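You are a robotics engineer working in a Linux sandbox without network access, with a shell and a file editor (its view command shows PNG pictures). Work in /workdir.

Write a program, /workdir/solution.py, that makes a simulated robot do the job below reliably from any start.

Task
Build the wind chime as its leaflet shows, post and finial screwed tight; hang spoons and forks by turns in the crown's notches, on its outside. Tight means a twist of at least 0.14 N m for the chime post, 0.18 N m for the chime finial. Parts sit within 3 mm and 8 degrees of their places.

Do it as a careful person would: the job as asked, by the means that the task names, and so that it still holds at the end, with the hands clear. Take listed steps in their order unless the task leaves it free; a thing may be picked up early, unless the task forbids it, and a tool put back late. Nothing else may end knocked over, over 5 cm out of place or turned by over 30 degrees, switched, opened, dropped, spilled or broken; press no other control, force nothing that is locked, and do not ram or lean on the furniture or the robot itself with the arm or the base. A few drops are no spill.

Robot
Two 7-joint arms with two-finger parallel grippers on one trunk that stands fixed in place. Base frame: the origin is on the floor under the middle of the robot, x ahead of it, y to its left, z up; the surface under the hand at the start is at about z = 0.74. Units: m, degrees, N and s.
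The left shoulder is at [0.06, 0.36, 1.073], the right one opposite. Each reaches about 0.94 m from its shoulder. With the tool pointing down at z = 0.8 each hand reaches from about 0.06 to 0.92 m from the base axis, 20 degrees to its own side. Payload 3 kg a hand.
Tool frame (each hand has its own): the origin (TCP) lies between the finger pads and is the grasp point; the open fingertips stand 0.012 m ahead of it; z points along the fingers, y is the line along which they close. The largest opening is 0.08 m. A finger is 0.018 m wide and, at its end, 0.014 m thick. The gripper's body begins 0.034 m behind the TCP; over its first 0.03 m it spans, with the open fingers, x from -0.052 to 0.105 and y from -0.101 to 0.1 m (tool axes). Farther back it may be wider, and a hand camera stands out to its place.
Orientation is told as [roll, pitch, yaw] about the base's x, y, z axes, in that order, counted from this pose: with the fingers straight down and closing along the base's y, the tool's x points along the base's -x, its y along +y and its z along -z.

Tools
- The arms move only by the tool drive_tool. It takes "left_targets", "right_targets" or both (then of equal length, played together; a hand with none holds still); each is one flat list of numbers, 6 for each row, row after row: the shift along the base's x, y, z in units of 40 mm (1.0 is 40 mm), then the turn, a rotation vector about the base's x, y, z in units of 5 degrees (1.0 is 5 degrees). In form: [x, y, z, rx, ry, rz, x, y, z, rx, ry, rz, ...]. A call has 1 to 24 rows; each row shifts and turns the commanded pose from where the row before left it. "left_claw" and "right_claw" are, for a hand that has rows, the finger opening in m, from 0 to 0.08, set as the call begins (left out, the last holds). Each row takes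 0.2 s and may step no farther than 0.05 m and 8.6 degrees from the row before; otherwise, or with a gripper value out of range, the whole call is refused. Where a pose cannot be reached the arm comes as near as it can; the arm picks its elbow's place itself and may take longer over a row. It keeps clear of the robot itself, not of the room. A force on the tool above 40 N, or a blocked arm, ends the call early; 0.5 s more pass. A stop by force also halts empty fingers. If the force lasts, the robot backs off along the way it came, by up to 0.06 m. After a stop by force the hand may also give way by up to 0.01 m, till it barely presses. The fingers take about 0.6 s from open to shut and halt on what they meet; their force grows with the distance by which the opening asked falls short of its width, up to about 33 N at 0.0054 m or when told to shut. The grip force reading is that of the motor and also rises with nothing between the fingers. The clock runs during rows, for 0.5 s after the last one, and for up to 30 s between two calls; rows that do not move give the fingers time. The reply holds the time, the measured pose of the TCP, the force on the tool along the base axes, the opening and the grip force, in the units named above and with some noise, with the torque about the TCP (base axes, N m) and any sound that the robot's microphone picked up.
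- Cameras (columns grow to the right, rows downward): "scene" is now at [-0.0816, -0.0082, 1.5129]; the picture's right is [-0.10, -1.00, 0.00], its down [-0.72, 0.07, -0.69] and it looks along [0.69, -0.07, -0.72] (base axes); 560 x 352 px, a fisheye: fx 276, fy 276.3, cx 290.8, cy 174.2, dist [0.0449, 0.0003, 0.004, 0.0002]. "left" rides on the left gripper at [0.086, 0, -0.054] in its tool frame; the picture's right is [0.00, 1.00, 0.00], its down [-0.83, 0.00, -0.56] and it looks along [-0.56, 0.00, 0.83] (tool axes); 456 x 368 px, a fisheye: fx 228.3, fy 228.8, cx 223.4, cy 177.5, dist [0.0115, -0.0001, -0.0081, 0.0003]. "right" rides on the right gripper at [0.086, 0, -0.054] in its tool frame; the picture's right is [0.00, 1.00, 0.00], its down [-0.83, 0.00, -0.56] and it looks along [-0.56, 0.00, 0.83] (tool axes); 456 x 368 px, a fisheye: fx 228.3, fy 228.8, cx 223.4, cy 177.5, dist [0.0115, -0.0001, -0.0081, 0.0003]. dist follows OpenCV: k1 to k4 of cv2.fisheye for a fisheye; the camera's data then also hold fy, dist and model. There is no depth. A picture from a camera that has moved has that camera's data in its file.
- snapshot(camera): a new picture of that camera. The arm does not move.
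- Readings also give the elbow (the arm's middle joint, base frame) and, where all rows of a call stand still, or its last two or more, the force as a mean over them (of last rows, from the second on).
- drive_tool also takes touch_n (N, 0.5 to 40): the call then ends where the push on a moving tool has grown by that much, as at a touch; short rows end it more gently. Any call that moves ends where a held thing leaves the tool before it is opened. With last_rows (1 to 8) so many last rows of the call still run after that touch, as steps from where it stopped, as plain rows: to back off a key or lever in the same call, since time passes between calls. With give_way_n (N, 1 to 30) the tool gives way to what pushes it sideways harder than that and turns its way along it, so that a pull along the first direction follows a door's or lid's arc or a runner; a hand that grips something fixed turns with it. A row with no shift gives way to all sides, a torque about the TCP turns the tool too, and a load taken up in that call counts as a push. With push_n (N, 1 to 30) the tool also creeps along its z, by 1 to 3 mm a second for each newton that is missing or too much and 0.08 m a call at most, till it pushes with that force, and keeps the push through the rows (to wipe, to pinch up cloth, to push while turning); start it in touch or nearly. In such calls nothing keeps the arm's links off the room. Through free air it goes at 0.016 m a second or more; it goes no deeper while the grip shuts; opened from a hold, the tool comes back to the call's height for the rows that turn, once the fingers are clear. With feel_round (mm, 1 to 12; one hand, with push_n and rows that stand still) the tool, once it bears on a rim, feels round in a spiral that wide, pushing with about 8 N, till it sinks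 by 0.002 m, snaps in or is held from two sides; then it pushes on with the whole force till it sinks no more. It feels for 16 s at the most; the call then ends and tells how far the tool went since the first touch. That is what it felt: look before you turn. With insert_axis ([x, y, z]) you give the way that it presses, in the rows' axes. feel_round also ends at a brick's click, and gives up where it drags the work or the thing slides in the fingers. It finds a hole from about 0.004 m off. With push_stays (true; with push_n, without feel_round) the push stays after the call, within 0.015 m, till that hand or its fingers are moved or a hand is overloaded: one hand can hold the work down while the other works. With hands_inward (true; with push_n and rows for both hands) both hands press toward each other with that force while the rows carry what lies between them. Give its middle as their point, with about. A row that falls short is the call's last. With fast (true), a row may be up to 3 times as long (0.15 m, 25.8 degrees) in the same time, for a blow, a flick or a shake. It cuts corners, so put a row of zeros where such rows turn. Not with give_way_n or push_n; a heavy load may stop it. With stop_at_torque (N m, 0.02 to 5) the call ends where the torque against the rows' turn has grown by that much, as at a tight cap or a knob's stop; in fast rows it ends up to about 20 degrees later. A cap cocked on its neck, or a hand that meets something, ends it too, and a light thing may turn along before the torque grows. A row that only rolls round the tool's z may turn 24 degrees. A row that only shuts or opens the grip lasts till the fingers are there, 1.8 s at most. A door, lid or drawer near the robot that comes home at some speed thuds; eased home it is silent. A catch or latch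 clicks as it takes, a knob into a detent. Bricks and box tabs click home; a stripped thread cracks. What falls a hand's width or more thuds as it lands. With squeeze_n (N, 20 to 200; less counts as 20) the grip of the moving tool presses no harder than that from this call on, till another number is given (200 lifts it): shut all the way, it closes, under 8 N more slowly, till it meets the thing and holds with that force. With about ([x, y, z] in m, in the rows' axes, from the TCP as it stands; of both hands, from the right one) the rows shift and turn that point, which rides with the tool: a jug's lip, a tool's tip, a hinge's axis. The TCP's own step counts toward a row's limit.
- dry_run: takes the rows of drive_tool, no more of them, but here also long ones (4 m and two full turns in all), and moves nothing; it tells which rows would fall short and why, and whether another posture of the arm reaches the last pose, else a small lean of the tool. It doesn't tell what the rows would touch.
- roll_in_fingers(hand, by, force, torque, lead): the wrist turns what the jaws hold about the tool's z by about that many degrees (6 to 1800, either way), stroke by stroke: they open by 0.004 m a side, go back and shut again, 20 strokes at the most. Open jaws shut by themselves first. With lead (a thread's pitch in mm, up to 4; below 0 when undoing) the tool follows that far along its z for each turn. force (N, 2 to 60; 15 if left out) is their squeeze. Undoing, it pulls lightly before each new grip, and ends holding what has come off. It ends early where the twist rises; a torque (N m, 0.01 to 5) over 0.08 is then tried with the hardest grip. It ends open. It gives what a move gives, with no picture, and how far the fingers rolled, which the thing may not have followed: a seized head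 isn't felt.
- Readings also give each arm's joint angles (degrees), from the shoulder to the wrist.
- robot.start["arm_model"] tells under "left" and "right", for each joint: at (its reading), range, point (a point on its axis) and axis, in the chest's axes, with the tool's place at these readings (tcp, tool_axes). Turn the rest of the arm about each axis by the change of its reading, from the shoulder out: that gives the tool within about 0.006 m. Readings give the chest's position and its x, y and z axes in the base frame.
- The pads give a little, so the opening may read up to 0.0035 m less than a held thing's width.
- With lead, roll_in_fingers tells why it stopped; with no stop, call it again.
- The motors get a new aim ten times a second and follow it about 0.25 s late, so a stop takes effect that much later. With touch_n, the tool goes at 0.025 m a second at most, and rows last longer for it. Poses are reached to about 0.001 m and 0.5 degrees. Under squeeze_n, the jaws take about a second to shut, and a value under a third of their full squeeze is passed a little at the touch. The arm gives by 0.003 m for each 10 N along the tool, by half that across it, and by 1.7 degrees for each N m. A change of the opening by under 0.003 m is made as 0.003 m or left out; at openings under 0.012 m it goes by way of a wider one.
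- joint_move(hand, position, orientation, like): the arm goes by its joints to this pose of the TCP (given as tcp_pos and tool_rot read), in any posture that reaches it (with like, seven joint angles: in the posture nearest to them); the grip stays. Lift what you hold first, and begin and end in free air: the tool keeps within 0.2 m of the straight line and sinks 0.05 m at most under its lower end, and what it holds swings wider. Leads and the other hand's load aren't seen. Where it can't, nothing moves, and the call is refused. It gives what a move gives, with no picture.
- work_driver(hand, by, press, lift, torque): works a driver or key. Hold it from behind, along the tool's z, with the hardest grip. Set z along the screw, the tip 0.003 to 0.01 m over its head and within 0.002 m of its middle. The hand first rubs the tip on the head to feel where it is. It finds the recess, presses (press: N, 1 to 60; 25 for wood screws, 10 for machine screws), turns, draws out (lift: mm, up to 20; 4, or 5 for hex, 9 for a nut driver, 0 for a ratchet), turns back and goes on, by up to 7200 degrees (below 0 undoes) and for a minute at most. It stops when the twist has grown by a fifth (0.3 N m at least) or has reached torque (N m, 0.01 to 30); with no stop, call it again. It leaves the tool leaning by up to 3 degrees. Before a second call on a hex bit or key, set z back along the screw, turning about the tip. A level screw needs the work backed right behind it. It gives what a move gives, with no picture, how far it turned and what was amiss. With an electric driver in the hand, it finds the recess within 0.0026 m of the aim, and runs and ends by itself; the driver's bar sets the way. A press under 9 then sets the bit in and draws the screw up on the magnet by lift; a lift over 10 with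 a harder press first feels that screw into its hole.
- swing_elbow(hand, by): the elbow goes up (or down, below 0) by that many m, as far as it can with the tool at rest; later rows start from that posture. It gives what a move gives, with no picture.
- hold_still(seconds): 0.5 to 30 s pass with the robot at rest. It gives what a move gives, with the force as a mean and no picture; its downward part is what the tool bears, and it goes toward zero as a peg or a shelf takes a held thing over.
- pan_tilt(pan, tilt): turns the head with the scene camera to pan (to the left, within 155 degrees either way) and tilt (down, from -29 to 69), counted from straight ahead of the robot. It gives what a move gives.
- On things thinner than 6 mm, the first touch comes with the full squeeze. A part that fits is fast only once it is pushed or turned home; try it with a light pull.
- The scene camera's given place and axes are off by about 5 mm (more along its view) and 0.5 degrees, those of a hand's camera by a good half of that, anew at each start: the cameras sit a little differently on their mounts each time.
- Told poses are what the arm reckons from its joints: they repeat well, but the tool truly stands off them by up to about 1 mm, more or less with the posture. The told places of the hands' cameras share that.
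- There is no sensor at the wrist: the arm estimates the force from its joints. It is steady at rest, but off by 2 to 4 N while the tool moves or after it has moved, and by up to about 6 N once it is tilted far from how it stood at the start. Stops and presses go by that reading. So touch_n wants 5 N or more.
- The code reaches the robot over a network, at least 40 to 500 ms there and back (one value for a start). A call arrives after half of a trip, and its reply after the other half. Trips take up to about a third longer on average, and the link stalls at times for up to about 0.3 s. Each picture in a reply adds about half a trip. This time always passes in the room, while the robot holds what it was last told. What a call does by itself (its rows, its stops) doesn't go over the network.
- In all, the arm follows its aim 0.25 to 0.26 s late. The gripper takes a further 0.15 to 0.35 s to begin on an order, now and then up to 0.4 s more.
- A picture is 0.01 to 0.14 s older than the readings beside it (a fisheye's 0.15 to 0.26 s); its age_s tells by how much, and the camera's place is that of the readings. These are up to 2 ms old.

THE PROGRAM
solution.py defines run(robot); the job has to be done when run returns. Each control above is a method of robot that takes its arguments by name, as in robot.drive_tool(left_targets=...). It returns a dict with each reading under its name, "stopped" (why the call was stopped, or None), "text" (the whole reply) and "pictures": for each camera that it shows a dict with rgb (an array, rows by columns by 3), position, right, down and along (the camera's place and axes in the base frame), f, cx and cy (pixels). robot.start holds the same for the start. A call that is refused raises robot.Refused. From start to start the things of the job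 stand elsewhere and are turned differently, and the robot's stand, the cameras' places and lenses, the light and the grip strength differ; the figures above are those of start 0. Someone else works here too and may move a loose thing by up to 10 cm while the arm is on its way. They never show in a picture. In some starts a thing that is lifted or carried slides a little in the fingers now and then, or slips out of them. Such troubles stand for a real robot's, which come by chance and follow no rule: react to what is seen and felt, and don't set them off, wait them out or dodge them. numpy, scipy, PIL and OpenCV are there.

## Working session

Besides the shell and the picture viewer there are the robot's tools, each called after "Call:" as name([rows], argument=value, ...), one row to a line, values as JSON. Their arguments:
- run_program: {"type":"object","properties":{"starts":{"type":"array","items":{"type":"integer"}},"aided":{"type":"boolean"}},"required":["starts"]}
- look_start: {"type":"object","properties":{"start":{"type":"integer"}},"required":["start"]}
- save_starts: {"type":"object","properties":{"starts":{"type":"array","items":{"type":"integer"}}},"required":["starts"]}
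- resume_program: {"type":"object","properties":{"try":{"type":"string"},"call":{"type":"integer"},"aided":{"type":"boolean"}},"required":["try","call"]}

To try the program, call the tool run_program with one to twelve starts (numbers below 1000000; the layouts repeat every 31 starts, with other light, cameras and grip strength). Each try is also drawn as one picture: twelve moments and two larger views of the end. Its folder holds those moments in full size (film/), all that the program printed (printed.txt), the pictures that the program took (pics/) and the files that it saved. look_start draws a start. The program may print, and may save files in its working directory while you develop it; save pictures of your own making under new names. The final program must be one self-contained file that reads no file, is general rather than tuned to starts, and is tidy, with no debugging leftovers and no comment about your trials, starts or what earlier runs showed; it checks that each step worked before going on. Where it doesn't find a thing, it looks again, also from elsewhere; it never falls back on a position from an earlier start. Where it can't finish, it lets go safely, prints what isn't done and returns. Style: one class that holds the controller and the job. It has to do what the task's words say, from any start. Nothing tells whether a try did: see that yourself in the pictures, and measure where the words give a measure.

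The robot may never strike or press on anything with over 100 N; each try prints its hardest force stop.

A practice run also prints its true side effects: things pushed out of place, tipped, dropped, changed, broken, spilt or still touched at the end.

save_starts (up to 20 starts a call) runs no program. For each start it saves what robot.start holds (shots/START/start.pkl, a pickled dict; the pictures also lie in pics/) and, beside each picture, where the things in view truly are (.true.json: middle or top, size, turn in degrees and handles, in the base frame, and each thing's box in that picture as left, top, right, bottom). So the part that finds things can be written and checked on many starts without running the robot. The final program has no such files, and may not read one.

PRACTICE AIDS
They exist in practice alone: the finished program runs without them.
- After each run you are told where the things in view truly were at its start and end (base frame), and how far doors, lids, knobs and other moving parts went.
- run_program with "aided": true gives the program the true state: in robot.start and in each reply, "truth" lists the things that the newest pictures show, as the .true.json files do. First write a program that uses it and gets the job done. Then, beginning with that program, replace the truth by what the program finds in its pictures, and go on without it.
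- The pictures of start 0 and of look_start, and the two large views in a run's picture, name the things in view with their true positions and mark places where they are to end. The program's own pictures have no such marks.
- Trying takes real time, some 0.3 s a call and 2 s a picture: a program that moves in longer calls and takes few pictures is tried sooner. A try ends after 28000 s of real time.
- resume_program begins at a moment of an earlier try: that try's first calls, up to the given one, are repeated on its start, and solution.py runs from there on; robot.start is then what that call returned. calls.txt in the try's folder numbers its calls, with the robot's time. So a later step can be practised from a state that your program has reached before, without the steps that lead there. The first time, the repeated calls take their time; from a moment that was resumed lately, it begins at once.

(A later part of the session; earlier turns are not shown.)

```bash
cd /workdir && cat src/a_head.py src/c_shapes.py src/d_room.py
```

```text
"""Builds the wind chime of the leaflet and hangs its spoons and forks."""
import contextlib
import itertools

import cv2
import numpy as np
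from scipy import linalg, ndimage, spatial
from scipy.spatial.transform import Rotation

MM = 0.001
TABLE = 0.74
GRID = 0.004
UP = np.array([0.0, 0.0, 1.0])
FINGERS_DOWN = np.diag([-1.0, 1.0, -1.0])


# ---------------------------------------------------------------- geometry

def unit(v):
    return v / (np.linalg.norm(v, axis=-1, keepdims=True) + 1e-12)


def turn(axis, degrees):
    return cv2.Rodrigues(np.asarray(axis, float) * np.radians(degrees))[0]


def rotation_vector(matrix):
    return Rotation.from_matrix(matrix).as_rotvec(degrees=True)


def heading(degrees):
    return np.array([np.cos(np.radians(degrees)), np.sin(np.radians(degrees)), 0.0])


def bearing(v):
    return np.degrees(np.arctan2(v[1], v[0]))


def wrap(degrees, period=360):
    return (degrees + period / 2) % period - period / 2


def at_height(point, z):
    return np.array([point[0], point[1], z])


def apart(a, b):
    return float(np.hypot(a[0] - b[0], a[1] - b[1]))


def stance(yaw=0.0, lean=0.0):
    """Tool axes with the camera looking toward `yaw` and the fingers leaning that way."""
    return turn(UP, yaw) @ turn([0, 1, 0], -lean) @ FINGERS_DOWN


# ---------------------------------------------------------------- the parts, in mm

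def lathe(*profile, bore=False):
    """A turned body from its radii and heights, bottom to top."""
    top = profile[-1][1]
    end = [(4, top), (4, top - 1)] if bore else [(0, top)]
    return np.array([(0, profile[0][1]), *profile, *end], float) * MM


def slab(corners, origin, first, second, thickness):
    """The edges of a flat polygon of some thickness: two ends and two face normals each."""
    first, second = np.array(first, float), np.array(second, float)
    face = np.cross(first, second)
    points = origin + np.array(corners, float) @ [first, second]
    sides = unit(np.cross(np.roll(points, -1, 0) - points, face))
    half, wires = face * thickness / 2, []
    for i, (a, b) in enumerate(zip(points, np.roll(points, -1, 0))):
        wires += [((a + s * half) * MM, (b + s * half) * MM, s * face, sides[i]) for s in (-1, 1)]
        if thickness > 5:
            wires.append(((a - half) * MM, (a + half) * MM, sides[i - 1], sides[i]))
    return np.array(wires)


def block(middle, size):
    x, y = size[0] / 2, size[1] / 2
    return slab([(-x, -y), (x, -y), (x, y), (-x, y)], np.array(middle), (1, 0, 0), (0, 1, 0), size[2])


def mirrored(half):
    return list(half) + [(-y, z) for y, z in reversed(half)]


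def crown_rim():
    """Eight notched sides; the x axis goes through a notch."""
    side = mirrored([(29, 0.5), (29, 13.7), (8.5, 13.7), (6, 8.2)])
    wires = np.vstack([slab(side, 70 * heading(a), heading(a + 90), UP, 2.5) for a in range(0, 360, 45)])
    return wires[np.abs(wires[:, 0, 2] - wires[:, 1, 2]) < 0.01]


def cutlery(lower):
    """A hanging spoon or fork from the top of its handle down; its hook points along x."""
    handle = [(2.4, -84), (2.8, -58), (4.2, -40), (6.5, -22), (7.4, -14), (7, -4), (4.5, 0)]
    wires = slab(mirrored(lower + handle), np.zeros(3), (0, 1, 0), UP, 2.3)
    wires[:, :2, 0] += np.interp(wires[:, :2, 2], [-0.084, -0.058], [0.008, 0])
    return wires


def rack():
    parts = [block((0, 0, 5), (150, 258, 10))]
    for x in (-40, 40):
        parts.append(slab(mirrored([(119, 120), (119, 132.5)]), np.array([x, 0, 0]), (0, 1, 0), UP, 2.5))
        parts += [block((x, y, 73), (16, 10, 126)) for y in (-124, 124)]
    return np.vstack(parts)


BALL = [(8, 0), (10.2, 2.5), (11.3, 5), (12, 10), (11.3, 15), (10.2, 17.3), (8, 19.6)]
SHAPES = {
    "foot": dict(profile=lathe((68, 0), (68, 6.6), (12, 22), (4, 22), (4, 34)), colour="iron",
                 rings=[(8, (10, 62, 1), (74, 86, -1))]),
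    "post": dict(profile=lathe((12, 0), (12, 28), (7.7, 35), (7.7, 50), (3.9, 50), (3.9, 233)), colour="brass",
                 rings=[(z, (0, 3.5, 1), (16, 24, -1)) for z in (20, 45, 90, 140, 190)], half=(0.1165, 0.004)),
    "disc": dict(profile=lathe((41.6, 0), (41.6, 3), (11.8, 3), (11.8, 15.8), bore=True), colour="copper",
                 rings=[(5, (0, 38, 1), (47, 58, -1))]),
    "tube": dict(profile=lathe((7.8, 0), (7.8, 70), bore=True), colour="copper",
                 rings=[(z, (0, 5, 1), (16, 24, -1)) for z in (12, 35, 60)], half=(0.035, 0.008)),
    "bead": dict(profile=lathe(*BALL, bore=True), colour="teal", rings=[(10, (0, 9, 1), (18, 26, -0.7))]),
    "crown": dict(profile=lathe((11.8, 0), (11.8, 18), bore=True), wires=crown_rim(), colour="copper",
                  rings=[(9, (67, 77, 1), (0, 10, 0.4), (84, 95, -1), (30, 58, -0.4))]),
    "dome": dict(profile=lathe((29.5, 0), (29.5, 1.2), (26.5, 7.5), (19.6, 12.8), (9.8, 15.5), (9.8, 26), bore=True),
                 colour="silver", rings=[(12, (0, 24, 1), (36, 46, -1))]),
    "finial": dict(profile=lathe((8.6, 0), (8.6, 3), (13, 4.6), (13, 14.6), (5, 17.5), (7.3, 24.5), (1.2, 33)),
                   colour="brass", rings=[(10, (0, 11, 1), (24, 32, -1))]),
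    "peg": dict(profile=lathe((3.5, 0), (3.5, 16))),
    "board": dict(wires=block((0, 0, 4), (300, 250, 8)), colour="wood", half=(0.15, 0.125)),
    "rack": dict(wires=rack(), colour="wood", half=(0.075, 0.129)),
    "spoon": dict(wires=cutlery([(4, -136), (10, -129), (13.5, -114), (10.5, -99), (3, -92)])),
    "fork": dict(wires=cutlery([(9.5, -136), (10.5, -116), (9.5, -100), (3, -91)])),
}

# Height of the grasp point over a thing's base, and the thing's width there.
GRIPS = {"foot": (37.5, 8), "post": (215, 7.8), "disc": (19, 24), "tube": (68, 16), "bead": (13.5, 23.5),
         "crown": (18.5, 23), "dome": (28, 20), "finial": (11, 26), "spoon": (-6, 14), "fork": (-6, 14)}
# Tilts at which a part may come to rest after a fall.
TILTS = {"disc": [22], "dome": [25], "crown": [9], "bead": [60, 90]}
# What goes on the post, with the height of its base over the foot's.
STACK = {"disc": 72, "tube": 88, "bead 1": 158, "crown": 178, "bead 2": 196, "dome": 216, "finial": 242}
SEATS = {"post": 22, **STACK}
STUD_TOP, POST_TOP = 0.034, 0.255
# How far the post's ledge lies under its tip, and the finial's knurl over its base.
LEDGE, KNURL = 0.0115, 0.01
# Places round a guess, a step apart, the nearest first.
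LATTICE = sorted((a * heading(0) + b * heading(60) for a in range(-3, 4) for b in range(-3, 4) if abs(a + b) < 4),
                 key=lambda place: round(place @ place))
# The tops of the handles in the rack's axes.
SLOTS = {f"{kind} {k + 1}": MM * np.array([x, y - 54 * k, 160])
         for kind, x, y in (("spoon", -44.5, 94.5), ("fork", 35.5, 67.5)) for k in range(4)}


# ---------------------------------------------------------------- things and the room round them

def new_thing(kind, place, yaw=0.0):
    return dict(kind=kind, shape=SHAPES[kind], place=np.array(place, float), axes=turn(UP, yaw), support=0.0)


def refit(views, thing, shift, rise, tilt=0.0, spin=0.0, reaches=(4, 3, 2, 2, 1.5, 1.5)):
    """A copy of the thing fitted to the views, given how far off it may be (mm and degrees)."""
    thing = dict(thing, slack=slack_of(shift, rise, tilt, spin))
    fit(views, [thing], reaches)
    return thing


def best_fit(views, trials, last=(3, 2, 2)):
    """Fits several guesses at a thing, the better ones more closely, and gives the best."""
    for reaches, count in (((4, 3), 10), (last, 1)):
        for trial in trials:
            fit(views, [trial], reaches)
        trials = sorted(trials, key=lambda other: other["doubt"] - other["support"])[:count]
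    return trials[0]


def relocate(views, thing, step, rise, tilt=0.0, spin=0.0, count=19):
    """Like refit, but from places some mm apart round about, since an outline may catch on the wrong edges."""
    return best_fit(views, [dict(thing, place=thing["place"] + step * MM * way, slack=slack_of(step, rise, tilt, spin),
                                 doubt=0.02 * np.linalg.norm(way)) for way in LATTICE[:count]])


def resting_pose(views, thing, floor):
    """A copy of a small or flat part fitted to close views, of all the ways in which it may rest on a floor."""
    if thing["kind"] == "finial":
        return dict(finial_pose(views, thing, floor, True), views=views, floor=floor)
    ways = [(0, 0), *itertools.product(range(0, 360, 30), TILTS[thing["kind"]])]
    trials = [dict(guess, place=guess["place"] + 3 * MM * way, slack=slack_of(3, 1.5, *looseness(guess)),
                   doubt=0.0 if stands(guess) else 0.02)
              for guess in (tipped(thing, *way, floor) for way in ways) for way in LATTICE[:7]]
    return best_fit(views, trials)


def held_pose(view, thing):
    """A copy of a thing between the fingers fitted to their camera's view; it may have slid down and pivoted."""
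    tcp, closing, trials = view["tcp"], view["tool"][:, 1], []
    ahead, play = np.cross(closing, UP), 0 if thing["kind"] == "finial" else 2
    for slide, pivot in itertools.product(range(-2, 11, 2), np.unique(play * np.arange(-9, 10))):
        swing = turn(closing, pivot)
        place = tcp + swing @ (thing["place"] - tcp) - slide * MM * UP
        shifts = [np.r_[MM * way, 0, 0, 0] for way in (1.5 * UP, 0.2 * closing, 0.2 * ahead)]
        turns = [np.radians(np.r_[np.cross(axis, place - tcp), axis])
                 for axis in (play * closing, 0.6 * ahead, looseness(thing)[1] * UP)]
        trials.append(dict(thing, place=place, axes=swing @ thing["axes"], slack=np.transpose(shifts + turns),
                           doubt=0.004 * abs(slide) + 0.004 * abs(pivot)))
    return best_fit([view], trials, (3, 2, 1.5, 1.5))


def point_of(thing, height):
    return thing["place"] + height * thing["axes"][:, 2]


def grasp_point(thing):
    return point_of(thing, GRIPS[thing["kind"]][0] * MM)


def opening_for(thing):
    return GRIPS[thing["kind"]][1] * MM + 0.016


def stands(thing):
    return thing["axes"][2, 2] > 0.975


def radius_of(thing):
    return np.linalg.norm((surface(thing) - thing["place"]) @ thing["axes"][:, :2], axis=1).max()


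def middle_of(thing):
    return point_of(thing, thing["shape"]["profile"][:, 1].max() / 2)


def tipped(thing, toward, degrees, floor):
    """An upright part tipped toward a heading about its middle, and resting on a floor."""
    other = dict(thing, axes=turn(heading(toward + 90), degrees) @ turn(UP, bearing(thing["axes"][:, 0])))
    other["place"] = other["place"] + middle_of(thing) - middle_of(other)
    return dict(other, place=other["place"] + (floor - surface(other)[:, 2].min()) * UP)


def surface(thing):
    """Points all over a thing."""
    shape = thing["shape"]
    if "surface" not in shape:
        points = [along_wires(shape["wires"], 0.008)[0]] if "wires" in shape else []
        profile = shape.get("profile", [])
        for a, b in zip(profile[1:], profile[2:]):
            for r, z in np.linspace(a, b, int(np.linalg.norm(b - a) / 0.006) + 1, endpoint=False):
                angle = np.linspace(0, 2 * np.pi, int(r / MM) + 4, endpoint=False)
                points.append(np.stack([r * np.cos(angle), r * np.sin(angle), np.full_like(angle, z)], 1))
        shape["surface"] = np.vstack(points)
    return thing["place"] + shape["surface"] @ thing["axes"].T


def hand_boxes(width):
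    """The spans along the tool's axes of boxes round one half of a hand and its wrist."""
    w = width / 2 / MM
    return MM * np.array([
        [(-9, 9), (w, w + 14), (5, 12)], [(-9, 9), (w, w + 24), (-5, 5)],
        [(-11, 11), (w, w + 30), (-12, -5)], [(-11, 11), (w, w + 36), (-34, -12)],
        [(-24, 24), (0, 101), (-50, -34)], [(-32, 32), (0, 101), (-110, -50)],
        [(-52, -24), (0, 18), (-85, -41)], [(24, 96), (0, 20), (-85, -47)], [(96, 115), (0, 20), (-90, -60)],
        [(-55, 55), (0, 55), (-200, -110)], [(-90, 90), (0, 90), (-330, -200)]])


def forearm(shoulder, tcp, tool):
    """The wrist's middle and the forearm's direction, with the elbow over the arm."""
    span = tcp - 0.207 * tool[:, 2] - shoulder
    span -= 0.088 * unit(span - (span @ tool[:, 2]) * tool[:, 2])
    length = np.linalg.norm(span)
    slope = 12 + np.degrees(np.arccos(min((length ** 2 + 0.393 ** 2 - 0.327 ** 2) / (2 * 0.393 * length), 1)))
    return shoulder + span, turn(heading(bearing(span) + 90), slope) @ span / length


def forearm_balls(shoulder, tcp, tool):
    """The middles of balls that fill the forearm, which bulges to one side of the wrist."""
    wrist, along = forearm(shoulder, tcp, tool)
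    back_and_aside = [(0, 0), (0, 40), (0, 75), (60, 65), (120, 50), (180, 30), (240, 0)]
    return wrist - MM * np.dot(back_and_aside, [along, unit(np.cross(along, tool[:, 2]))])


def gap(boxes, tcp, tool, points):
    """The distance from a hand's boxes to the nearest point."""
    local = (points - tcp) @ tool
    local[:, 1] = np.abs(local[:, 1])
    local = local[((local > boxes[..., 0].min(0) - 0.03) & (local < boxes[..., 1].max(0) + 0.03)).all(1)]
    beyond = np.maximum(np.maximum(boxes[..., 0] - local[:, None], local[:, None] - boxes[..., 1]), 0)
    return float(np.sqrt((beyond ** 2).sum(-1).min(initial=0.03 ** 2)))


def corners(boxes, tcp, tool):
    local = np.array([boxes[:, [0, 1, 2], [x, 1, z]] * (1, y, 1) for x in (0, 1) for y in (-1, 1) for z in (0, 1)])
    return tcp + local.reshape(-1, 3) @ tool.T


def in_rack(rack, name):
    """A spoon or fork as it hangs on its rail."""
    return dict(new_thing(name.split()[0], rack["place"] + rack["axes"] @ SLOTS[name]), axes=rack["axes"])


def inside(plate, points):
    """How far points lie within the outline of the board or the rack."""
    local = (points - plate["place"]) @ plate["axes"]
    return (plate["shape"]["half"] - np.abs(local[..., :2])).min(-1)


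def looseness(thing):
    """How many degrees a loose thing's tilt and heading may be off from what was last seen."""
    if not stands(thing):
        return 4, 4
    return {"disc": (4, 0), "dome": (2, 0), "crown": (1, 6), "board": (0, 3), "rack": (0, 3),
            "post": (0.5, 0), "spoon": (2, 2), "fork": (2, 2)}.get(thing["kind"], (0, 0))


def upright_guesses(kind, place):
    return [new_thing(kind, place, yaw) for yaw in range(0, 45 if kind == "crown" else 1, 9)]
```

```bash
cd /workdir && cat src/b_see.py; cat dev/debug.py; cat dev/tr.sh dev/lg.sh dev/r.py
```

```text
# ---------------------------------------------------------------- pictures

def make_view(picture, tcp, tool, width, mount, cloth=None):
    view = {key: picture[key] for key in ("f", "fy", "cx", "cy", "dist")}
    view["rgb"] = cv2.GaussianBlur(picture["rgb"].astype(np.float32), (0, 0), 0.6)
    view.update(tcp=tcp, tool=tool, width=width, colours={})
    view["cloth"] = cloth_colour(view).astype(np.float32) if cloth is None else cloth
    return mount_view(view, mount)


def mount_view(view, mount):
    view["eye"] = view["tcp"] + view["tool"] @ mount[0]
    view["axes"] = mount[1] @ view["tool"].T
    return view


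def project(view, points):
    x, y, z = np.moveaxis((points - view["eye"]) @ view["axes"].T, -1, 0)
    r = np.hypot(x, y) + 1e-12
    t = np.arctan2(r, z)
    k, s = view["dist"], np.minimum(t, 1.3) ** 2
    scale = t * (1 + s * (k[0] + s * (k[1] + s * (k[2] + s * k[3])))) / r
    return np.stack([view["cx"] + view["f"] * x * scale, view["cy"] + view["fy"] * y * scale], -1)


def sample(image, pixels):
    """Interpolates a picture at an array of pixels with two leading axes."""
    pixels = pixels.astype(np.float32)
    return cv2.remap(image, pixels[..., 0], pixels[..., 1], cv2.INTER_LINEAR,
                     borderMode=cv2.BORDER_REPLICATE)


def in_sight(view, points):
    """Tells which points are in the picture and not behind the camera's own hand."""
    u, v = np.moveaxis(project(view, points), -1, 0)
    rows, columns = view["rgb"].shape[:2]
    seen = (u > 4) & (u < columns - 5) & (v > 4) & (v < rows - 5)
    seen &= np.hypot(u - view["cx"], v - view["cy"]) < view["f"]
    eye = (view["eye"] - view["tcp"]) @ view["tool"]
    ray = (points - view["eye"]) @ view["tool"]
    for x in (0.0105, 0.0, -0.0105):
        share = (x - eye[0]) / np.minimum(ray[..., 0], -1e-6)
        y = np.abs(eye[1] + share * ray[..., 1]) - view["width"] / 2
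        z = eye[2] + share * ray[..., 2]
        rise = np.clip(-0.007 - z, 0, 1)
        finger = (z < 0.0135) & (y > -0.001 + 0.6 * rise) & (y < 0.016 + np.clip(0.005 - z, 0, 0.018))
        seen &= ~((share < 1) & (finger | (z < -0.027)))
    return seen


# ---------------------------------------------------------------- outlines

def lathe_outline(profile, eye, step):
    """Points and tangents of the creases and contours that `eye` sees of a turned body."""
    r, z = profile.T
    along = unit(np.diff(profile, axis=0))
    normal = np.stack([along[:, 1], -along[:, 0]], 1)
    reach, side = np.hypot(eye[0], eye[1]) + 1e-9, np.arctan2(eye[1], eye[0])
    offset = normal[:, 1] * (eye[2] - z[:-1]) - normal[:, 0] * r[:-1]
    points, tangents = [], []
    for i in range(1, len(r) - 1):
        angle = np.linspace(-np.pi, np.pi, max(10, int(2 * np.pi * r[i] / step)), endpoint=False)
        front = normal[i - 1:i + 1, :1] * reach * np.cos(angle) + offset[i - 1:i + 1, None] > 0
        sharp = along[i - 1] @ along[i] < 0.75
        angle = side + angle[front.any(0) if sharp else front[0] != front[1]]
        cos, sin = np.cos(angle), np.sin(angle)
        points.append(np.stack([r[i] * cos, r[i] * sin, np.full_like(cos, z[i])], 1))
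        tangents.append(np.stack([-sin, cos, 0 * cos], 1))
    for i in np.flatnonzero(np.abs(offset) < normal[:, 0] * reach * np.sign(normal[:, 0])):
        count = int(np.linalg.norm(profile[i + 1] - profile[i]) / step + 0.5)
        rz = profile[i] + np.outer((np.arange(count) + 0.5) / max(count, 1), profile[i + 1] - profile[i])
        for sign in (-1, 1) if along[i, 1] > 0 else ():
            angle = side + sign * np.arccos(-offset[i] / (normal[i, 0] * reach))
            spread = np.array([[np.cos(angle), np.sin(angle), 0], [0, 0, 1]])
            points.append(rz @ spread)
            tangents.append(np.tile(along[i] @ spread, (count, 1)))
    points, tangents = np.vstack(points), np.vstack(tangents)
    clear = ~behind_lathe(profile, points, eye)
    return points[clear], tangents[clear]


def behind_lathe(profile, points, eye):
    top = np.argmax(profile[:, 1])
    r, z = profile[1:top + 1].T
    z = np.maximum.accumulate(z) + np.arange(top) * 1e-7
    steps = np.geomspace(0.001, 0.15, 28)[:, None, None]
    path = points + steps * unit(eye - points)
    radius = np.interp(path[..., 2], z, r, left=0, right=0)
    return (np.hypot(path[..., 0], path[..., 1]) < radius - 0.0004).any(0)


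def along_wires(wires, step):
    """Evenly spaced points and their tangents on straight edges."""
    span = wires[:, 1] - wires[:, 0]
    count = np.maximum(np.linalg.norm(span, axis=1) // step, 1).astype(int)
    index = np.repeat(np.arange(len(wires)), count)
    share = (np.arange(len(index)) - (np.cumsum(count) - count)[index] + 0.5) / count[index]
    return wires[index, 0] + share[:, None] * span[index], unit(span)[index]


def outline(view, thing):
    """The edges of a thing that a view should show: points, pixels and unit normals."""
    shape, place, axes = thing["shape"], thing["place"], thing["axes"]
    eye = (view["eye"] - place) @ axes
    step = max(2.5 * np.linalg.norm(eye) / view["f"], 0.0008)
    wires = shape.get("wires", np.zeros((0, 4, 3)))
    front = (wires[:, 2:] * (eye - wires[:, :1])).sum(-1) > 0
    points, tangents = along_wires(wires[front[:, 0] != front[:, 1]], step)
    if "profile" in shape:
        clear = ~behind_lathe(shape["profile"], points, eye)
        more = lathe_outline(shape["profile"], eye, step)
        points, tangents = np.vstack([points[clear], more[0]]), np.vstack([tangents[clear], more[1]])
    points, tangents = place + points @ axes.T, tangents @ axes.T
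    seen = in_sight(view, points)
    for other in thing.get("behind", ()):
        local = [(p - other["place"]) @ other["axes"] for p in (points, view["eye"])]
        seen &= ~behind_lathe(other["shape"]["profile"], *local)
    points, tangents = points[seen], tangents[seen]
    pixels = project(view, points)
    return points, pixels, unit(project(view, points + 1e-4 * tangents) - pixels) @ [[0, 1], [-1, 0]]


def edge_strength(view, pixels, normals, offsets):
    """Colour contrast across each edge point, at the given offsets along its normal."""
    across = pixels[:, None] + offsets[:, None] * normals[:, None]
    half, aside = 0.6 * normals[:, None], normals[:, None] @ [[0, 0.8], [-0.8, 0]]
    a, b = (sample(view["rgb"], across + s * half + aside) + sample(view["rgb"], across + s * half - aside)
            for s in (-1, 1))
    return np.linalg.norm(a - b, axis=-1) / np.sqrt(np.linalg.norm(a + b, axis=-1) + 60)


def edge_pull(view, thing, reach):
    """For each edge point: its place, pixels per metre across it, offset to the edge, weight."""
    points, pixels, normals = outline(view, thing)
    if len(points) < 3:
        return np.zeros((0, 3)), np.zeros((0, 3)), np.zeros(0), np.zeros(0)
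    offsets = np.arange(-np.ceil(reach * 2) - 2, np.ceil(reach * 2) + 3) / 2
    strength = edge_strength(view, pixels, normals, offsets)
    left, middle, right = strength[:, :-2], strength[:, 1:-1], strength[:, 2:]
    peak = (middle >= left) & (middle > right)
    where = offsets[1:-1] + 0.25 * (right - left) / np.maximum(2 * middle - left - right, 1e-6)
    merit = peak * middle / (middle + 0.8) * np.clip(1 - (where / (reach + 0.5)) ** 2, 0, 1) ** 2
    best = np.arange(len(points)), merit.argmax(1)
    gain = np.stack([((project(view, points + 1e-4 * e) - pixels) * normals).sum(1) for e in np.eye(3)], 1)
    return points, gain * 1e4, np.where(merit[best] > 0, where[best], 0), merit[best]


def slack_of(shift, rise, tilt=0.0, spin=0.0):
    """How far a thing may be off, in mm and degrees, as columns of shifts and turns along the base axes."""
    return np.diag([shift * MM, shift * MM, rise * MM, *np.radians([tilt, tilt, spin])])


def fit(views, things, reaches, mount=None):
    """Moves the things within their slack, and the camera's mount if given, till their outlines lie on the edges."""
    slack = linalg.block_diag(*[thing["slack"] for thing in things], slack_of(4, 4, 0.5, 0.5) * bool(mount))
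    moved = np.zeros(len(slack))
    for reach in reaches:
        matrix, target = np.eye(len(slack)), -moved
        for k, thing in enumerate(things):
            merits = []
            for view in views:
                points, gain, offset, merit = edge_pull(view, thing, reach)
                rows = np.zeros((len(points), len(slack)))
                rows[:, 6 * k:6 * k + 6] = np.c_[gain, np.cross(points - thing["place"], gain)]
                rows[:, -6:] = -np.c_[gain @ view["tool"], np.cross(points - view["eye"], gain) @ view["tool"]]
                rows = rows @ slack
                weight = merit * 150 / (len(points) + 50)
                matrix += rows.T @ (rows * weight[:, None])
                target = target + rows.T @ (weight * offset)
                merits.append(merit)
            merits = np.concatenate(merits)
            thing["support"] = float(merits.sum() / max(len(merits), 15))
        change = np.linalg.solve(matrix, target)
        moved += change
        change = (slack @ change).reshape(-1, 2, 3)
        for thing, (shift, spin) in zip(things, change):
            thing["place"] = thing["place"] + shift
            thing["axes"] = cv2.Rodrigues(spin)[0] @ thing["axes"]
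        if mount:
            mount[:] = mount[0] + change[-1, 0], mount[1] @ cv2.Rodrigues(change[-1, 1])[0].T
            for view in views:
                mount_view(view, mount)


# ---------------------------------------------------------------- searching

def colour_map(view, colour):
    """How much each pixel looks like one of the job's materials, from 0 to 1."""
    if colour not in view["colours"]:
        red, green, blue = np.moveaxis(np.log(view["rgb"] + 4) - view["cloth"], -1, 0)
        u, v = red - green, blue - green
        margins = {
            "cloth": [0.11 - np.abs(u), 0.13 - np.abs(v), green + 0.9],
            "wood": [u - 0.14, 0.46 - u, -0.11 - v, v + 0.45, green],
            "teal": [-0.2 - u],
            "copper": [u + 0.33 * v - 0.33],
            "brass": [-0.2 - v - 0.8 * u, -0.25 - v],
            "silver": [u + v - 0.08, 0.36 - u, u + 0.1, green + 0.3],
            "iron": [u + v - 0.08, 0.36 - u, u, 0.05 - green],
        }[colour]
        view["colours"][colour] = np.clip(0.5 + np.min(margins, axis=0) / 0.08, 0, 1).astype(np.float32)
    return view["colours"][colour]


def cloth_colour(view):
    """The logarithm of the green table top's colour, to judge the other colours by."""
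    logs = np.log(view["rgb"] + 4).reshape(-1, 3)
    u, v = logs[:, 0] - logs[:, 1], logs[:, 2] - logs[:, 1]
    green = (np.abs(u + 0.02) < 0.18) & (np.abs(v + 0.2) < 0.2) & (u + v < -0.11) & (logs[:, 1] > 3.6)
    return np.median(logs[green], axis=0) if green.sum() > 500 else np.log([95, 95, 78])


def ground_grid(low, high, step):
    x, y = (np.arange(a, b + step / 2, step) for a, b in zip(low, high))
    return np.stack(np.meshgrid(x, y, [0.0], indexing="ij"), -1)[:, :, 0]


def colour_plan(views, colour, points):
    """Sums over the views how much a grid of points has the colour, and how often it is seen."""
    seen = [in_sight(view, points).astype(np.float32) for view in views]
    shown = [sample(colour_map(view, colour), project(view, points)) for view in views]
    return np.sum(np.multiply(seen, shown), axis=0), np.sum(seen, axis=0)


def peaks(score, size, count):
    found = np.argwhere((score == ndimage.maximum_filter(score, size)) & (score > 0.12))
    return sorted(map(tuple, found), key=lambda index: -score[index])[:count]


def round_candidates(views, shape, low, high, count):
    """Places between two corners where the colours lie as a round part's would."""
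    step, border = 0.003, 0.1
    grid = ground_grid(np.subtract(low, border), np.add(high, border), step)
    radius = np.hypot(*np.mgrid[-32:33, -32:33]) * step / MM
    score = 0
    for z, *rings in shape["rings"]:
        total, seen = colour_plan(views, shape["colour"], grid + (TABLE + 0.004 + z * MM) * UP)
        for inner, outer, weight in rings:
            kernel = ((radius >= inner) & (radius <= outer)).astype(np.float32)
            kernel /= kernel.sum()
            score = score + weight * cv2.filter2D(total, -1, kernel) / (cv2.filter2D(seen, -1, kernel) + 0.3)
    score = score * ((grid[..., :2] >= low) & (grid[..., :2] <= high)).all(-1) / len(shape["rings"])
    return [(grid[index], score[index]) for index in peaks(score, 9, count)]


def oblong_candidates(views, shape, low, high, count):
    """Places and headings at which an oblong of the shape's size and colour lies."""
    step, border = 0.004, 0.22
    grid = ground_grid(np.subtract(low, border), np.add(high, border), step) + (TABLE + 0.009) * UP
    total, seen = colour_plan(views, shape["colour"], grid)
    if shape["colour"] == "wood":
        total = (total - colour_plan(views, "cloth", grid)[0]) / 2
    offsets = np.moveaxis(np.mgrid[-55:56, -55:56], 0, -1) * step
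    yaws, scores = np.arange(-90, 90, 3.0), []
    for yaw in yaws:
        beyond = (np.abs(offsets @ turn(UP, yaw)[:2, :2]) - shape["half"]).max(-1)
        inner, outer = (np.abs(beyond + middle) < 0.01 for middle in (0.01, -0.01))
        scores.append(cv2.filter2D(total / (seen + 0.3), -1, inner / inner.sum() - outer / outer.sum()))
    score = np.max(scores, axis=0) * ((grid[..., :2] >= low) & (grid[..., :2] <= high)).all(-1)
    best = np.argmax(scores, axis=0)
    return [(at_height(grid[index], TABLE), yaws[best[index]], score[index]) for index in peaks(score, 13, count)]


# ---------------------------------------------------------------- silhouettes

CELL, CELLS = 0.0007, 96


def colour_window(view, colour, middle):
    """A square facing the camera round a point: the eye, the axes, where it has the colour, where it is seen."""
    along = unit(middle - view["eye"])
    across = unit(np.cross(view["axes"][1], along))
    axes = np.array([across, np.cross(along, across), along])
    cells = middle + (np.stack(np.meshgrid(*[np.arange(CELLS)] * 2), -1) - CELLS / 2) * CELL @ axes[:2]
    mask = sample(colour_map(view, colour), project(view, cells)) > 0.5
    mask = ndimage.binary_opening(ndimage.binary_fill_holes(ndimage.binary_closing(mask, iterations=3)), iterations=2)
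    return view["eye"], axes * [[1], [1], [CELL / np.linalg.norm(middle - view["eye"])]], mask, in_sight(view, cells)


def rings_of(thing):
    angle = np.linspace(0, 2 * np.pi, 16, endpoint=False)
    r, z = thing["shape"]["profile"][1:, :, None].transpose(1, 0, 2)
    r = r - CELL / 2
    return thing["place"] + np.stack([r * np.cos(angle), r * np.sin(angle), z + 0 * angle], -1) @ thing["axes"].T


def overlap(windows, thing):
    """The share of a turned body's silhouettes and the windows' coloured patches that they have in common."""
    rings, common, total = rings_of(thing), 0, 200
    for eye, axes, mask, seen in windows:
        local = (rings - eye) @ axes.T
        cells = ((local[..., :2] / local[..., 2:] + CELLS / 2) * 16).astype(np.int32)
        shadow = np.zeros((CELLS, CELLS), np.uint8)
        for pair in zip(cells, cells[1:]):
            cv2.fillConvexPoly(shadow, cv2.convexHull(np.vstack(pair)), 1, shift=4)
        common += np.count_nonzero(shadow & mask & seen)
        total += np.count_nonzero((shadow | mask) & seen)
    return common / total


def rested(thing, pose, floor):
    """The finial on a floor, from the place of its knurl's middle and its axis's bearing and tilt."""
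    axes = turn(UP, pose[2]) @ turn([0, 1, 0], pose[3])
    thing = dict(thing, place=at_height(pose, 0) - KNURL * axes[:, 2], axes=axes, pose=np.array(pose))
    return dict(thing, place=thing["place"] + (floor - rings_of(thing)[:4, :, 2].min()) * UP)


def finial_pose(views, thing, floor, anew):
    """Fits the finial, whose glints mislead an outline, by its silhouette; `anew` tries all ways it may rest."""
    middle = thing["place"] + KNURL * thing["axes"][:, 2]
    windows = [colour_window(view, "brass", middle) for view in views]
    ways = [(0, 0), *itertools.product(range(0, 360, 30), (90, 119))] if anew else [thing["pose"][2:]]
    things = [rested(thing, (*middle[:2], *way), floor) for way in ways]
    for step, count in ((3, 5), (1.5, 2), (0.7, 1), (0.3, 1)):
        for thing in things:
            best, before = overlap(windows, thing), -1
            steps = step * np.diag([MM, MM, 4, 3])[:{0: 2, 90: 3}.get(thing["pose"][3], 4)]
            while best > before + 0.002:
                before = best
                for change in np.vstack([steps, -steps]):
                    trial = rested(thing, thing["pose"] + change, floor)
                    merit = overlap(windows, trial)
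                    if merit > best and (change[3] == 0 or 100 < trial["pose"][3] < 123):
                        best = merit
                        thing.update(trial)
            thing["support"] = best ** 2
        things.sort(key=lambda other: -other["support"])
        things = [other for k, other in enumerate(things) if k < count or not other["pose"][3]]
    return things[0]


# ======== development wrapper
import pickle as _pk, time as _tm, traceback as _tb
np.set_printoptions(precision=4, suppress=True, linewidth=200)
_LOG = dict(views=[], n=0, depth=0, stage='')
def _fmt(a):
    if isinstance(a, np.ndarray): return str(a.round(4).tolist())
    if isinstance(a, (tuple, list)): return '(' + ','.join(_fmt(x) for x in a[:6]) + ')'
    if isinstance(a, (float, np.floating)): return '%.4g' % a
    if callable(a) or isinstance(a, dict): return '.'
    return str(a)
class _Robot:
    def __init__(s, r): s._r = r; s.start = r.start; s.Refused = r.Refused
    def __getattr__(s, n):
        def f(**k):
            r = getattr(s._r, n)(**k); _LOG['n'] += 1
            h = k.get('hand') or ('left' if 'left_targets' in k else 'right' if 'right_targets' in k else None)
            if 'truth' in r and n == 'snapshot': _LOG['truth'] = r['truth']
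            if n != 'snapshot':
                extra = [l for l in r['text'].split('\n') if not l.startswith(('t:', 'left_', 'right_', 'chest', 'head', 'left joints', 'right joints'))]
                if h: print('      .%d %s %s t%.0f' % (_LOG['n'], n[:5], h[0], r['t']), r[h + '_tcp_pos'], r[h + '_tool_rot'], 'F', r[h + '_wrist_force'], 'Tz', r[h + '_ft_torque'][2], 'w', r[h + '_width'], r[h + '_grip_force'], 'q', *[round(x) for x in r[h + '_joint angles']])
                for l in extra: print('    >>', _LOG['n'], l[:260])
            return r
        return f
def _wrap(name):
    old = getattr(WindChime, name)
    def f(self, *a, **k):
        print(' ' * _LOG['depth'] + '#%d' % _LOG['n'], name, *[_fmt(x) for x in a if not (isinstance(x, list) and x and isinstance(x[0], dict))])
        _LOG['depth'] += 1; was = _LOG['stage']; _LOG['stage'] = was + '/' + name + ''.join(' ' + x for x in a if isinstance(x, str))
        if _LOG['depth'] == 1: _pk.dump({k: ({n: {a: b for a, b in t.items() if a != 'views'} for n, t in v.items()} if k in ('things', 'held') else v) for k, v in self.__dict__.items() if k not in ('robot', 'reading', 'views')}, open('state_%d.pkl' % _LOG['n'], 'wb'))
        try: return old(self, *a, **k)
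        finally: _LOG['depth'] -= 1; _LOG['stage'] = was
    setattr(WindChime, name, f)
_QUIET = 'run guesses face_hook bends_back off_wall twist find_wall chime_in_place askew grounded aside_grip free_ground follow part_grip ceiling first_notch route pose outward attitude width drive shift move settle fingers rest reaches floor obstacles boxes room best_grip note let_go hung_at build_in spot_margins all_round travel hover look in_hand note_held holds upright identify overview attempt steps'.split()
for _n in [n for n in vars(WindChime) if not n.startswith('_') and n not in _QUIET]: _wrap(_n)
_look = WindChime.look
def _look2(self, hand):
    v = _look(self, hand)
    strip = lambda t: {k: x for k, x in t.items() if k in ('kind', 'place', 'axes', 'name')}
    _LOG['views'].append(dict(n=_LOG['n'], stage=_LOG['stage'], hand=hand, pic=_LOG['pic'], tcp=v['tcp'], tool=v['tool'], width=v['width'], mount=list(self.mount[hand]), cloth=v['cloth'],
        things={n: strip(t) for n, t in self.things.items()}, held={h: strip(t) for h, t in self.held.items()}, truth=_LOG.pop('truth', None)))
    print('      view', len(_LOG['views']) - 1)
    return v
WindChime.look = _look2
_mv = make_view
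def make_view(picture, *a):
    _LOG['pic'] = picture
    return _mv(picture, *a)
def run(robot):
    import contextlib, io
    c = WindChime(_Robot(robot)); t0 = _tm.process_time(); o = io.StringIO(); end = ''
    with contextlib.redirect_stdout(o):
        try: _script(c)
        except Exception: end = _tb.format_exc(); print(end)
    open('log.txt', 'w').write(o.getvalue())
    print(*[l for l in o.getvalue().split('\n') if l.startswith(('Not done', 'Trouble'))], end[-160:], 'END cpu %.0f' % (_tm.process_time() - t0), sep='\n')
    _pk.dump(_LOG['views'], open('views.pkl', 'wb'))
def _script(c): c.run()
#!/bin/bash
# tr.sh run before after nth
f=/workdir/runs/$1/log.txt
grep -v 'stops so far' $f | grep -v 'joints allow' | grep -v '^      view' | sed -e 's/drive //' -e 's/, / /g' -e 's/the commanded pose.*//' -e 's/the force on the tool changed by as much as was asked/TOUCH/' -e 's/^ *//' > /workdir/tmp/l.txt
n=$(grep -n '^Trouble' /workdir/tmp/l.txt | sed -n "${4:-1}p" | cut -d: -f1)
echo "== $1"; sed -n "$((n-${2:-8})),$((n+${3:-0}))p" /workdir/tmp/l.txt | cut -c1-170
#!/bin/bash
# lg.sh run from_pattern to_pattern [tail]
grep -v 'stops so far\|joints allow\|hardest press' /workdir/runs/$1/log.txt | sed -e 's/drive //' -e 's/, / /g' -e 's/the commanded pose.*//' -e 's/the force on the tool changed by as much as was asked/TOUCH/' -e 's/^ *//' -e 's/\[ */[/g' -e 's/  */ /g' | awk -v a="$2" -v b="$3" '$0~a{f=1} f{print; if($0~b && n++>=0) exit}' | tail -${4:-200} | cut -c1-${5:-150}
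from v import *
def views(run):
    L=pickle.load(open(glob.glob(f'/workdir/runs/{run}/views.pkl')[0],'rb'))
    for r in L:
        for t in list(r['things'].values())+list(r['held'].values()): t['shape']=SHAPES[t['kind']]
    return L
def mk(r,mount=None):
    v=make_view(r['pic'],r['tcp'],r['tool'],r['width'],mount or r['mount'],r['cloth']); v['raw']=r['pic']['rgb']; return v
def tru(r,n): return [t for t in r['truth'] or [] if n in t['name']]
def raw(r,k=1): return cv2.resize(np.ascontiguousarray(r['pic']['rgb'][::-1,::-1,::-1]),None,fx=k,fy=k)
```

```bash
cd /workdir && dev/tr.sh 031_start29 42 2 1; grep -c Trouble runs/031_start29/log.txt; grep Trouble runs/031_start29/log.txt
```

```text
== 031_start29
#351 search left foot
.352 l t742 [0.5183 -0.1396 1.059] [0.2 0.0 -42.5] F [1.4 -1.4 -2.9] Tz -0.17 w 0.0221 44.9 q 36 24 14 88 -6 69 9
.353 l t743 [0.5178 -0.1398 1.0494] [-0.2 0.4 -42.5] F [0.4 -0.5 -2.7] Tz 0.08 w 0.0221 44.7 q 36 25 14 88 -6 68 8
.355 l t746 [0.5982 -0.051 1.0506] [0.2 0.0 -42.5] F [-0.2 -0.1 -1.9] Tz 0.01 w 0.0221 45.3 q 30 24 9 89 -4 68 -3
cand foot [0.479 0.002 0.74 ] 0.19 0.21 [0. 0. 1.]
#356 park left
.357 l t752 [0.5263 0.2252 1.0499] [-0.1 -0.2 -11.4] F [-0.7 -1.1 -2.9] Tz 0.04 w 0.0221 45.0 q 17 -9 -1 133 0 56 5
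.358 l t755 [0.4996 0.3282 1.0503] [-0.2 -0.3 0.1] F [-0.7 0.0 -2.6] Tz -0.03 w 0.0221 44.8 q 10 -17 -6 140 -2 56 6
.359 l t756 [0.4998 0.3305 1.0204] [-0.2 -0.3 0.1] F [1.0 -0.6 -1.6] Tz 0.05 w 0.0221 45.0 q 10 -15 -6 143 -2 52 5
.361 l t762 [0.4996 0.1005 1.0202] [-0.2 0.2 0.2] F [0.6 -0.9 -3.3] Tz 0.05 w 0.0221 45.0 q 21 -3 9 130 1 53 30
.362 l t763 [0.5002 0.0995 0.9999] [0.3 0.2 0.1] F [0.8 0.1 -2.5] Tz -0.01 w 0.0221 44.6 q 21 -1 9 131 0 50 31
.364 l t765 [0.5004 0.0998 1.0397] [0.3 0.2 0.2] F [2.0 0.0 -2.7] Tz -0.11 w 0.0221 44.6 q 21 -4 9 128 1 56 30
.365 l t769 [0.619 0.2009 1.0395] [-0.5 24.9 -0.3] F [1.1 -1.9 -1.4] Tz -0.16 w 0.0221 45.0 q 12 23 2 90 5 92 13
cand foot [ 0.596 -0.127  0.74 ] 0.38 0.52 [0. 0. 1.]
cand foot [ 0.482 -0.313  0.74 ] 0.32 0.17 [0. 0. 1.]
cand foot [0.638 0.383 0.74 ] 0.25 0.21 [0. 0. 1.]
cand foot [ 0.968 -0.595  0.74 ] 0.19 0.34 [0. 0. 1.]
cand foot [ 0.536 -0.172  0.74 ] 0.16 0.26 [0. 0. 1.]
.367 l t771 [0.6195 0.2006 1.0583] [0.0 24.9 -0.1] F [-1.4 -0.4 -1.1] Tz -0.02 w 0.0221 45.0 q 12 22 2 88 5 94 14
.368 l t777 [0.6386 -0.0821 1.0576] [0.3 -14.9 -40.7] F [0.6 0.4 -3.7] Tz -0.17 w 0.0221 45.0 q 28 25 11 90 -6 50 0
.369 l t778 [0.6388 -0.0943 1.0583] [0.2 -16.5 -42.4] F [0.4 1.3 -2.7] Tz -0.19 w 0.0221 45.2 q 28 26 12 90 -5 48 -1
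.371 l t781 [0.5658 -0.1761 1.0582] [-0.2 -16.9 -42.3] F [1.2 0.4 -2.3] Tz -0.16 w 0.0221 45.7 q 36 26 13 90 -9 48 10
tip [ 0.6042 -0.1351  0.7395] 0.32
#372 search left foot
.373 l t784 [0.5161 -0.1394 1.0578] [0.0 0.1 -42.4] F [0.0 -1.4 -0.4] Tz 0.06 w 0.0221 44.7 q 36 24 14 88 -6 69 9
.374 l t785 [0.5178 -0.1394 1.0501] [0.0 0.1 -42.4] F [0.8 -0.9 -1.9] Tz 0.11 w 0.0221 45.1 q 36 24 14 89 -6 68 9
.376 l t788 [0.5972 -0.0499 1.0498] [0.0 0.1 -42.4] F [0.1 -0.3 -2.7] Tz -0.04 w 0.0221 45.3 q 28 24 11 89 -5 67 -2
cand foot [0.473 0.003 0.74 ] 0.2 0.21 [0. 0. 1.]
cand foot [0.521 0.003 0.748] 0.13 0.27 [0. 0. 1.]
#377 park left
.378 l t794 [0.5277 0.2255 1.0504] [0.1 -0.3 -11.8] F [0.8 -0.2 -2.2] Tz -0.12 w 0.0221 45.2 q 15 -9 1 132 0 56 4
.379 l t797 [0.5013 0.3296 1.0504] [0.1 -0.2 -0.1] F [2.5 0.0 -1.5] Tz -0.21 w 0.0221 45.0 q 9 -17 -4 140 -2 56 5
.380 l t798 [0.5008 0.3293 1.0197] [0.1 0.1 -0.1] F [0.9 0.4 -2.0] Tz -0.11 w 0.0221 44.6 q 8 -14 -4 143 -2 52 5
.382 l t804 [0.5009 0.0999 1.0197] [-0.4 0.2 0.0] F [0.9 0.4 -2.7] Tz -0.15 w 0.0221 45.0 q 19 -3 11 130 1 53 30
.383 l t805 [0.4999 0.0998 1.0007] [0.2 -0.3 -0.1] F [-0.4 -0.7 -2.8] Tz -0.04 w 0.0221 44.7 q 20 -1 11 131 0 50 31
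.385 l t807 [0.4995 0.1001 1.0395] [0.2 -0.3 -0.1] F [-0.4 -0.5 -2.3] Tz -0.15 w 0.0221 44.9 q 19 -4 11 129 1 56 30
.386 l t811 [0.6199 0.1996 1.0391] [0.1 25.3 0.2] F [-0.6 -0.7 -0.9] Tz -0.13 w 0.0221 45.0 q 10 23 4 89 5 92 14
cand foot [ 0.596 -0.127  0.74 ] 0.38 0.53 [0. 0. 1.]
cand foot [ 0.482 -0.313  0.74 ] 0.31 0.15 [0. 0. 1.]
cand foot [0.626 0.389 0.74 ] 0.26 0.21 [0. 0. 1.]
cand foot [0.482 0.446 0.74 ] 0.16 0.18 [0. 0. 1.]
cand foot [ 0.968 -0.589  0.74 ] 0.15 0.33 [0. 0. 1.]
Trouble: the chime is not to be seen
#387 recover
#387 back_off left
8
Trouble: the chime is not to be seen
Trouble: there is no room to set down the crown
Trouble: there is no room to set down the crown
Trouble: there is no room to set down the crown
Trouble: there is no room to set down the crown
Trouble: there is no room to set down the crown
Trouble: there is no room to set down the crown
Trouble: there is no room to set down the crown
```

```bash
cd /workdir && dev/lg.sh 031_start29 "stack_part crown" "search left foot" 40; grep -n "tip \[" runs/031_start29/log.txt | head; cat dev/v.py
```

```text
#312 stack_part crown
#312 thread crown 0.255 0.06
#312 take_part crown 0.255
#312 make_room crown . [0.6024 -0.1339 0.7403]
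#312 study crown
#312 grasp left crown .
#312 close_in left crown .
#312 study crown
.313 l t669 [0.7996 0.0407 1.0252] [0.2 -15.6 -67.7] F [2.9 0.8 0.2] Tz -0.14 w 0.0798 0.1 q 12 48 16 58 -1 64 -46
.314 l t671 [0.7995 0.0393 0.8406] [0.0 -16.0 -67.6] F [1.5 1.5 -0.2] Tz -0.1 w 0.0798 0.1 q 12 60 15 64 -1 46 -48
view 61
close crown [0.8 0.0405 0.7484] [0.005 -0.015 1. ] 0.65
.316 l t674 [0.8002 0.0408 0.7974] [-0.5 -16.3 -67.5] F [2.0 0.1 0.9] Tz -0.04 w 0.0395 0.1 q 12 65 15 62 -1 44 -49
view 62
close crown [0.8002 0.0403 0.7484] [0.005 -0.014 1. ] 0.6
.318 l t676 [0.8001 0.0399 0.7673] [0.2 -16.1 -67.7] F [2.9 1.2 -0.1] Tz -0.27 w 0.0395 0.0 q 13 69 14 59 -2 42 -49
view 63
close crown [0.8002 0.0402 0.7485] [0.006 -0.016 1. ] 0.54
.320 l t678 [0.8001 0.0399 0.7675] [0.2 -16.1 -67.7] F [3.0 1.2 -0.1] Tz -0.27 w 0.0395 0.1 q 13 69 14 59 -2 42 -49
.321 l t680 [0.8011 0.04 0.7671] [0.2 -16.1 -67.7] F [2.0 1.8 1.3] Tz -0.11 w 0.0221 44.9 q 13 69 14 59 -2 42 -49
.322 l t682 [0.8009 0.0401 0.7964] [0.1 -16.1 -67.6] F [0.3 0.4 -2.3] Tz -0.05 w 0.0221 45.6 q 13 65 15 62 -2 44 -49
#322 carry_near left (-42.31,17.06)
.323 l t684 [0.8008 0.0398 0.8562] [0.1 -16.1 -67.6] F [1.6 0.9 -2.1] Tz -0.08 w 0.0221 44.8 q 12 59 15 64 -2 47 -48
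.324 l t686 [0.7453 -0.0086 0.8567] [0.0 -16.8 -42.5] F [1.1 1.6 -2.4] Tz -0.13 w 0.0221 45.0 q 22 49 7 82 -1 33 -16
#324 check_held left
view 64
held [0.3 -0.1 0.1] [-0.4 -0.2 -0. ] 0.56
#325 sight_tip -42.31 0.255 0.06
.326 l t692 [0.7457 -0.009 1.059] [0.0 -16.8 -42.0] F [3.0 -0.1 -2.2] Tz -0.21 w 0.0221 44.8 q 22 35 8 76 0 54 -14
.327 l t695 [0.6384 -0.093 1.0589] [0.0 -16.8 -42.4] F [2.2 -0.7 -1.3] Tz -0.08 w 0.0221 45.4 q 30 25 9 90 -3 48 -3
view 65
.329 l t698 [0.5652 -0.1746 1.0593] [0.0 -16.8 -42.5] F [0.9 0.3 -2.7] Tz -0.16 w 0.0221 45.1 q 38 26 10 90 -8 48 9
view 66
tip [0.6042 -0.135 0.7397] 0.32
#330 search left foot
265:  tip [ 0.6046 -0.1344  0.7397] 0.66
372:  tip [ 0.6043 -0.135   0.7392] 0.65
436:  tip [ 0.6037 -0.1351  0.7389] 0.66
505:  tip [ 0.6046 -0.1353  0.7393] 0.66
569:  tip [ 0.6042 -0.135   0.7397] 0.32
600:  tip [ 0.6039 -0.135   0.7395] 0.3
630:  tip [ 0.6042 -0.1351  0.7395] 0.32
import sys,pickle,glob
sys.path.insert(0,'/workdir/dev')
import tools as T
_src=''.join(open(f).read() for f in sorted(glob.glob('/workdir/src/*.py'))); open('/workdir/tmp/all.py','w').write(_src); exec(compile(_src,'/workdir/tmp/all.py','exec'))
np.set_printoptions(precision=4,suppress=True,linewidth=200)
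CAMERA_PLACE = np.array([0.0864, 0.0, -0.0545])
CAMERA_AXES = np.array([[0, 1, 0], [-0.8272, 0, -0.5619], [-0.5619, 0, 0.8272]])
def nominal(): return [CAMERA_PLACE.copy(),CAMERA_AXES.copy()]
def oldview(p,width=0.08,mount=None,read=None,h=None):
    if read: tcp=np.array(read[h+'_tcp_pos']); R=T.rpy(*read[h+'_tool_rot']); width=read[h+'_width']
    else:
        R=Rotation.from_matrix(np.array([p['right'],p['down'],p['along']]).T@CAMERA_AXES).as_matrix(); tcp=p['position']-R@CAMERA_PLACE
    v=make_view(p,tcp,R,width,mount or nominal()); v['raw']=p['rgb']; return v
def overlay(v,things,size=420,pad=8,dots=True,box=None):
    O=[outline(v,t) for t in things]; P=np.vstack([o[1] for o in O])
    if len(P)==0: P=project(v,things[0]['place'])[None]
    c=(P.min(0)+P.max(0))/2; half=(P.max(0)-P.min(0)).max()/2+pad
    if box: c,half=project(v,np.array(box[0],float)),box[1]
    k=size/2/half; M=np.array([[-k,0,size/2+k*c[0]],[0,-k,size/2+k*c[1]]])
    raw=v['raw'] if 'raw' in v else v['rgb'].astype(np.uint8)
    im=cv2.warpAffine(np.ascontiguousarray(raw[...,::-1]),M,(size,size),flags=cv2.INTER_CUBIC)
    if dots:
        for p in P: cv2.circle(im,tuple(np.round((M@[p[0],p[1],1])*8).astype(int)),8,(255,255,0),-1,cv2.LINE_AA,3)
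    return im
def save(ims,n=4,name='a'): cv2.imwrite(f'/workdir/tmp/{name}.png',T.tile(ims,n))
def plane(v,o,ex,ey,w,h,res,grid=0.005):
    u=(np.arange(int(w/res))-int(w/res)/2+.5)*res; y=(np.arange(int(h/res))-int(h/res)/2+.5)*res
    P=np.asarray(o,float)+u[None,:,None]*np.asarray(ex,float)+y[:,None,None]*np.asarray(ey,float)
    uv=project(v,P).astype(np.float32)
    im=cv2.remap(np.ascontiguousarray(v['raw'][...,::-1]),uv[...,0],uv[...,1],cv2.INTER_CUBIC)
    H,W=im.shape[:2]
    for i in range(-40,41):
        for j in range(-40,41):
            x=int(round(W/2-.5+i*grid/res)); y=int(round(H/2-.5+j*grid/res))
            if 0<=x<W and 0<=y<H: cv2.circle(im,(x,y),2 if i==j==0 else 1,(255,255,0) if (i and j) else (255,0,255),-1)
    return im
```

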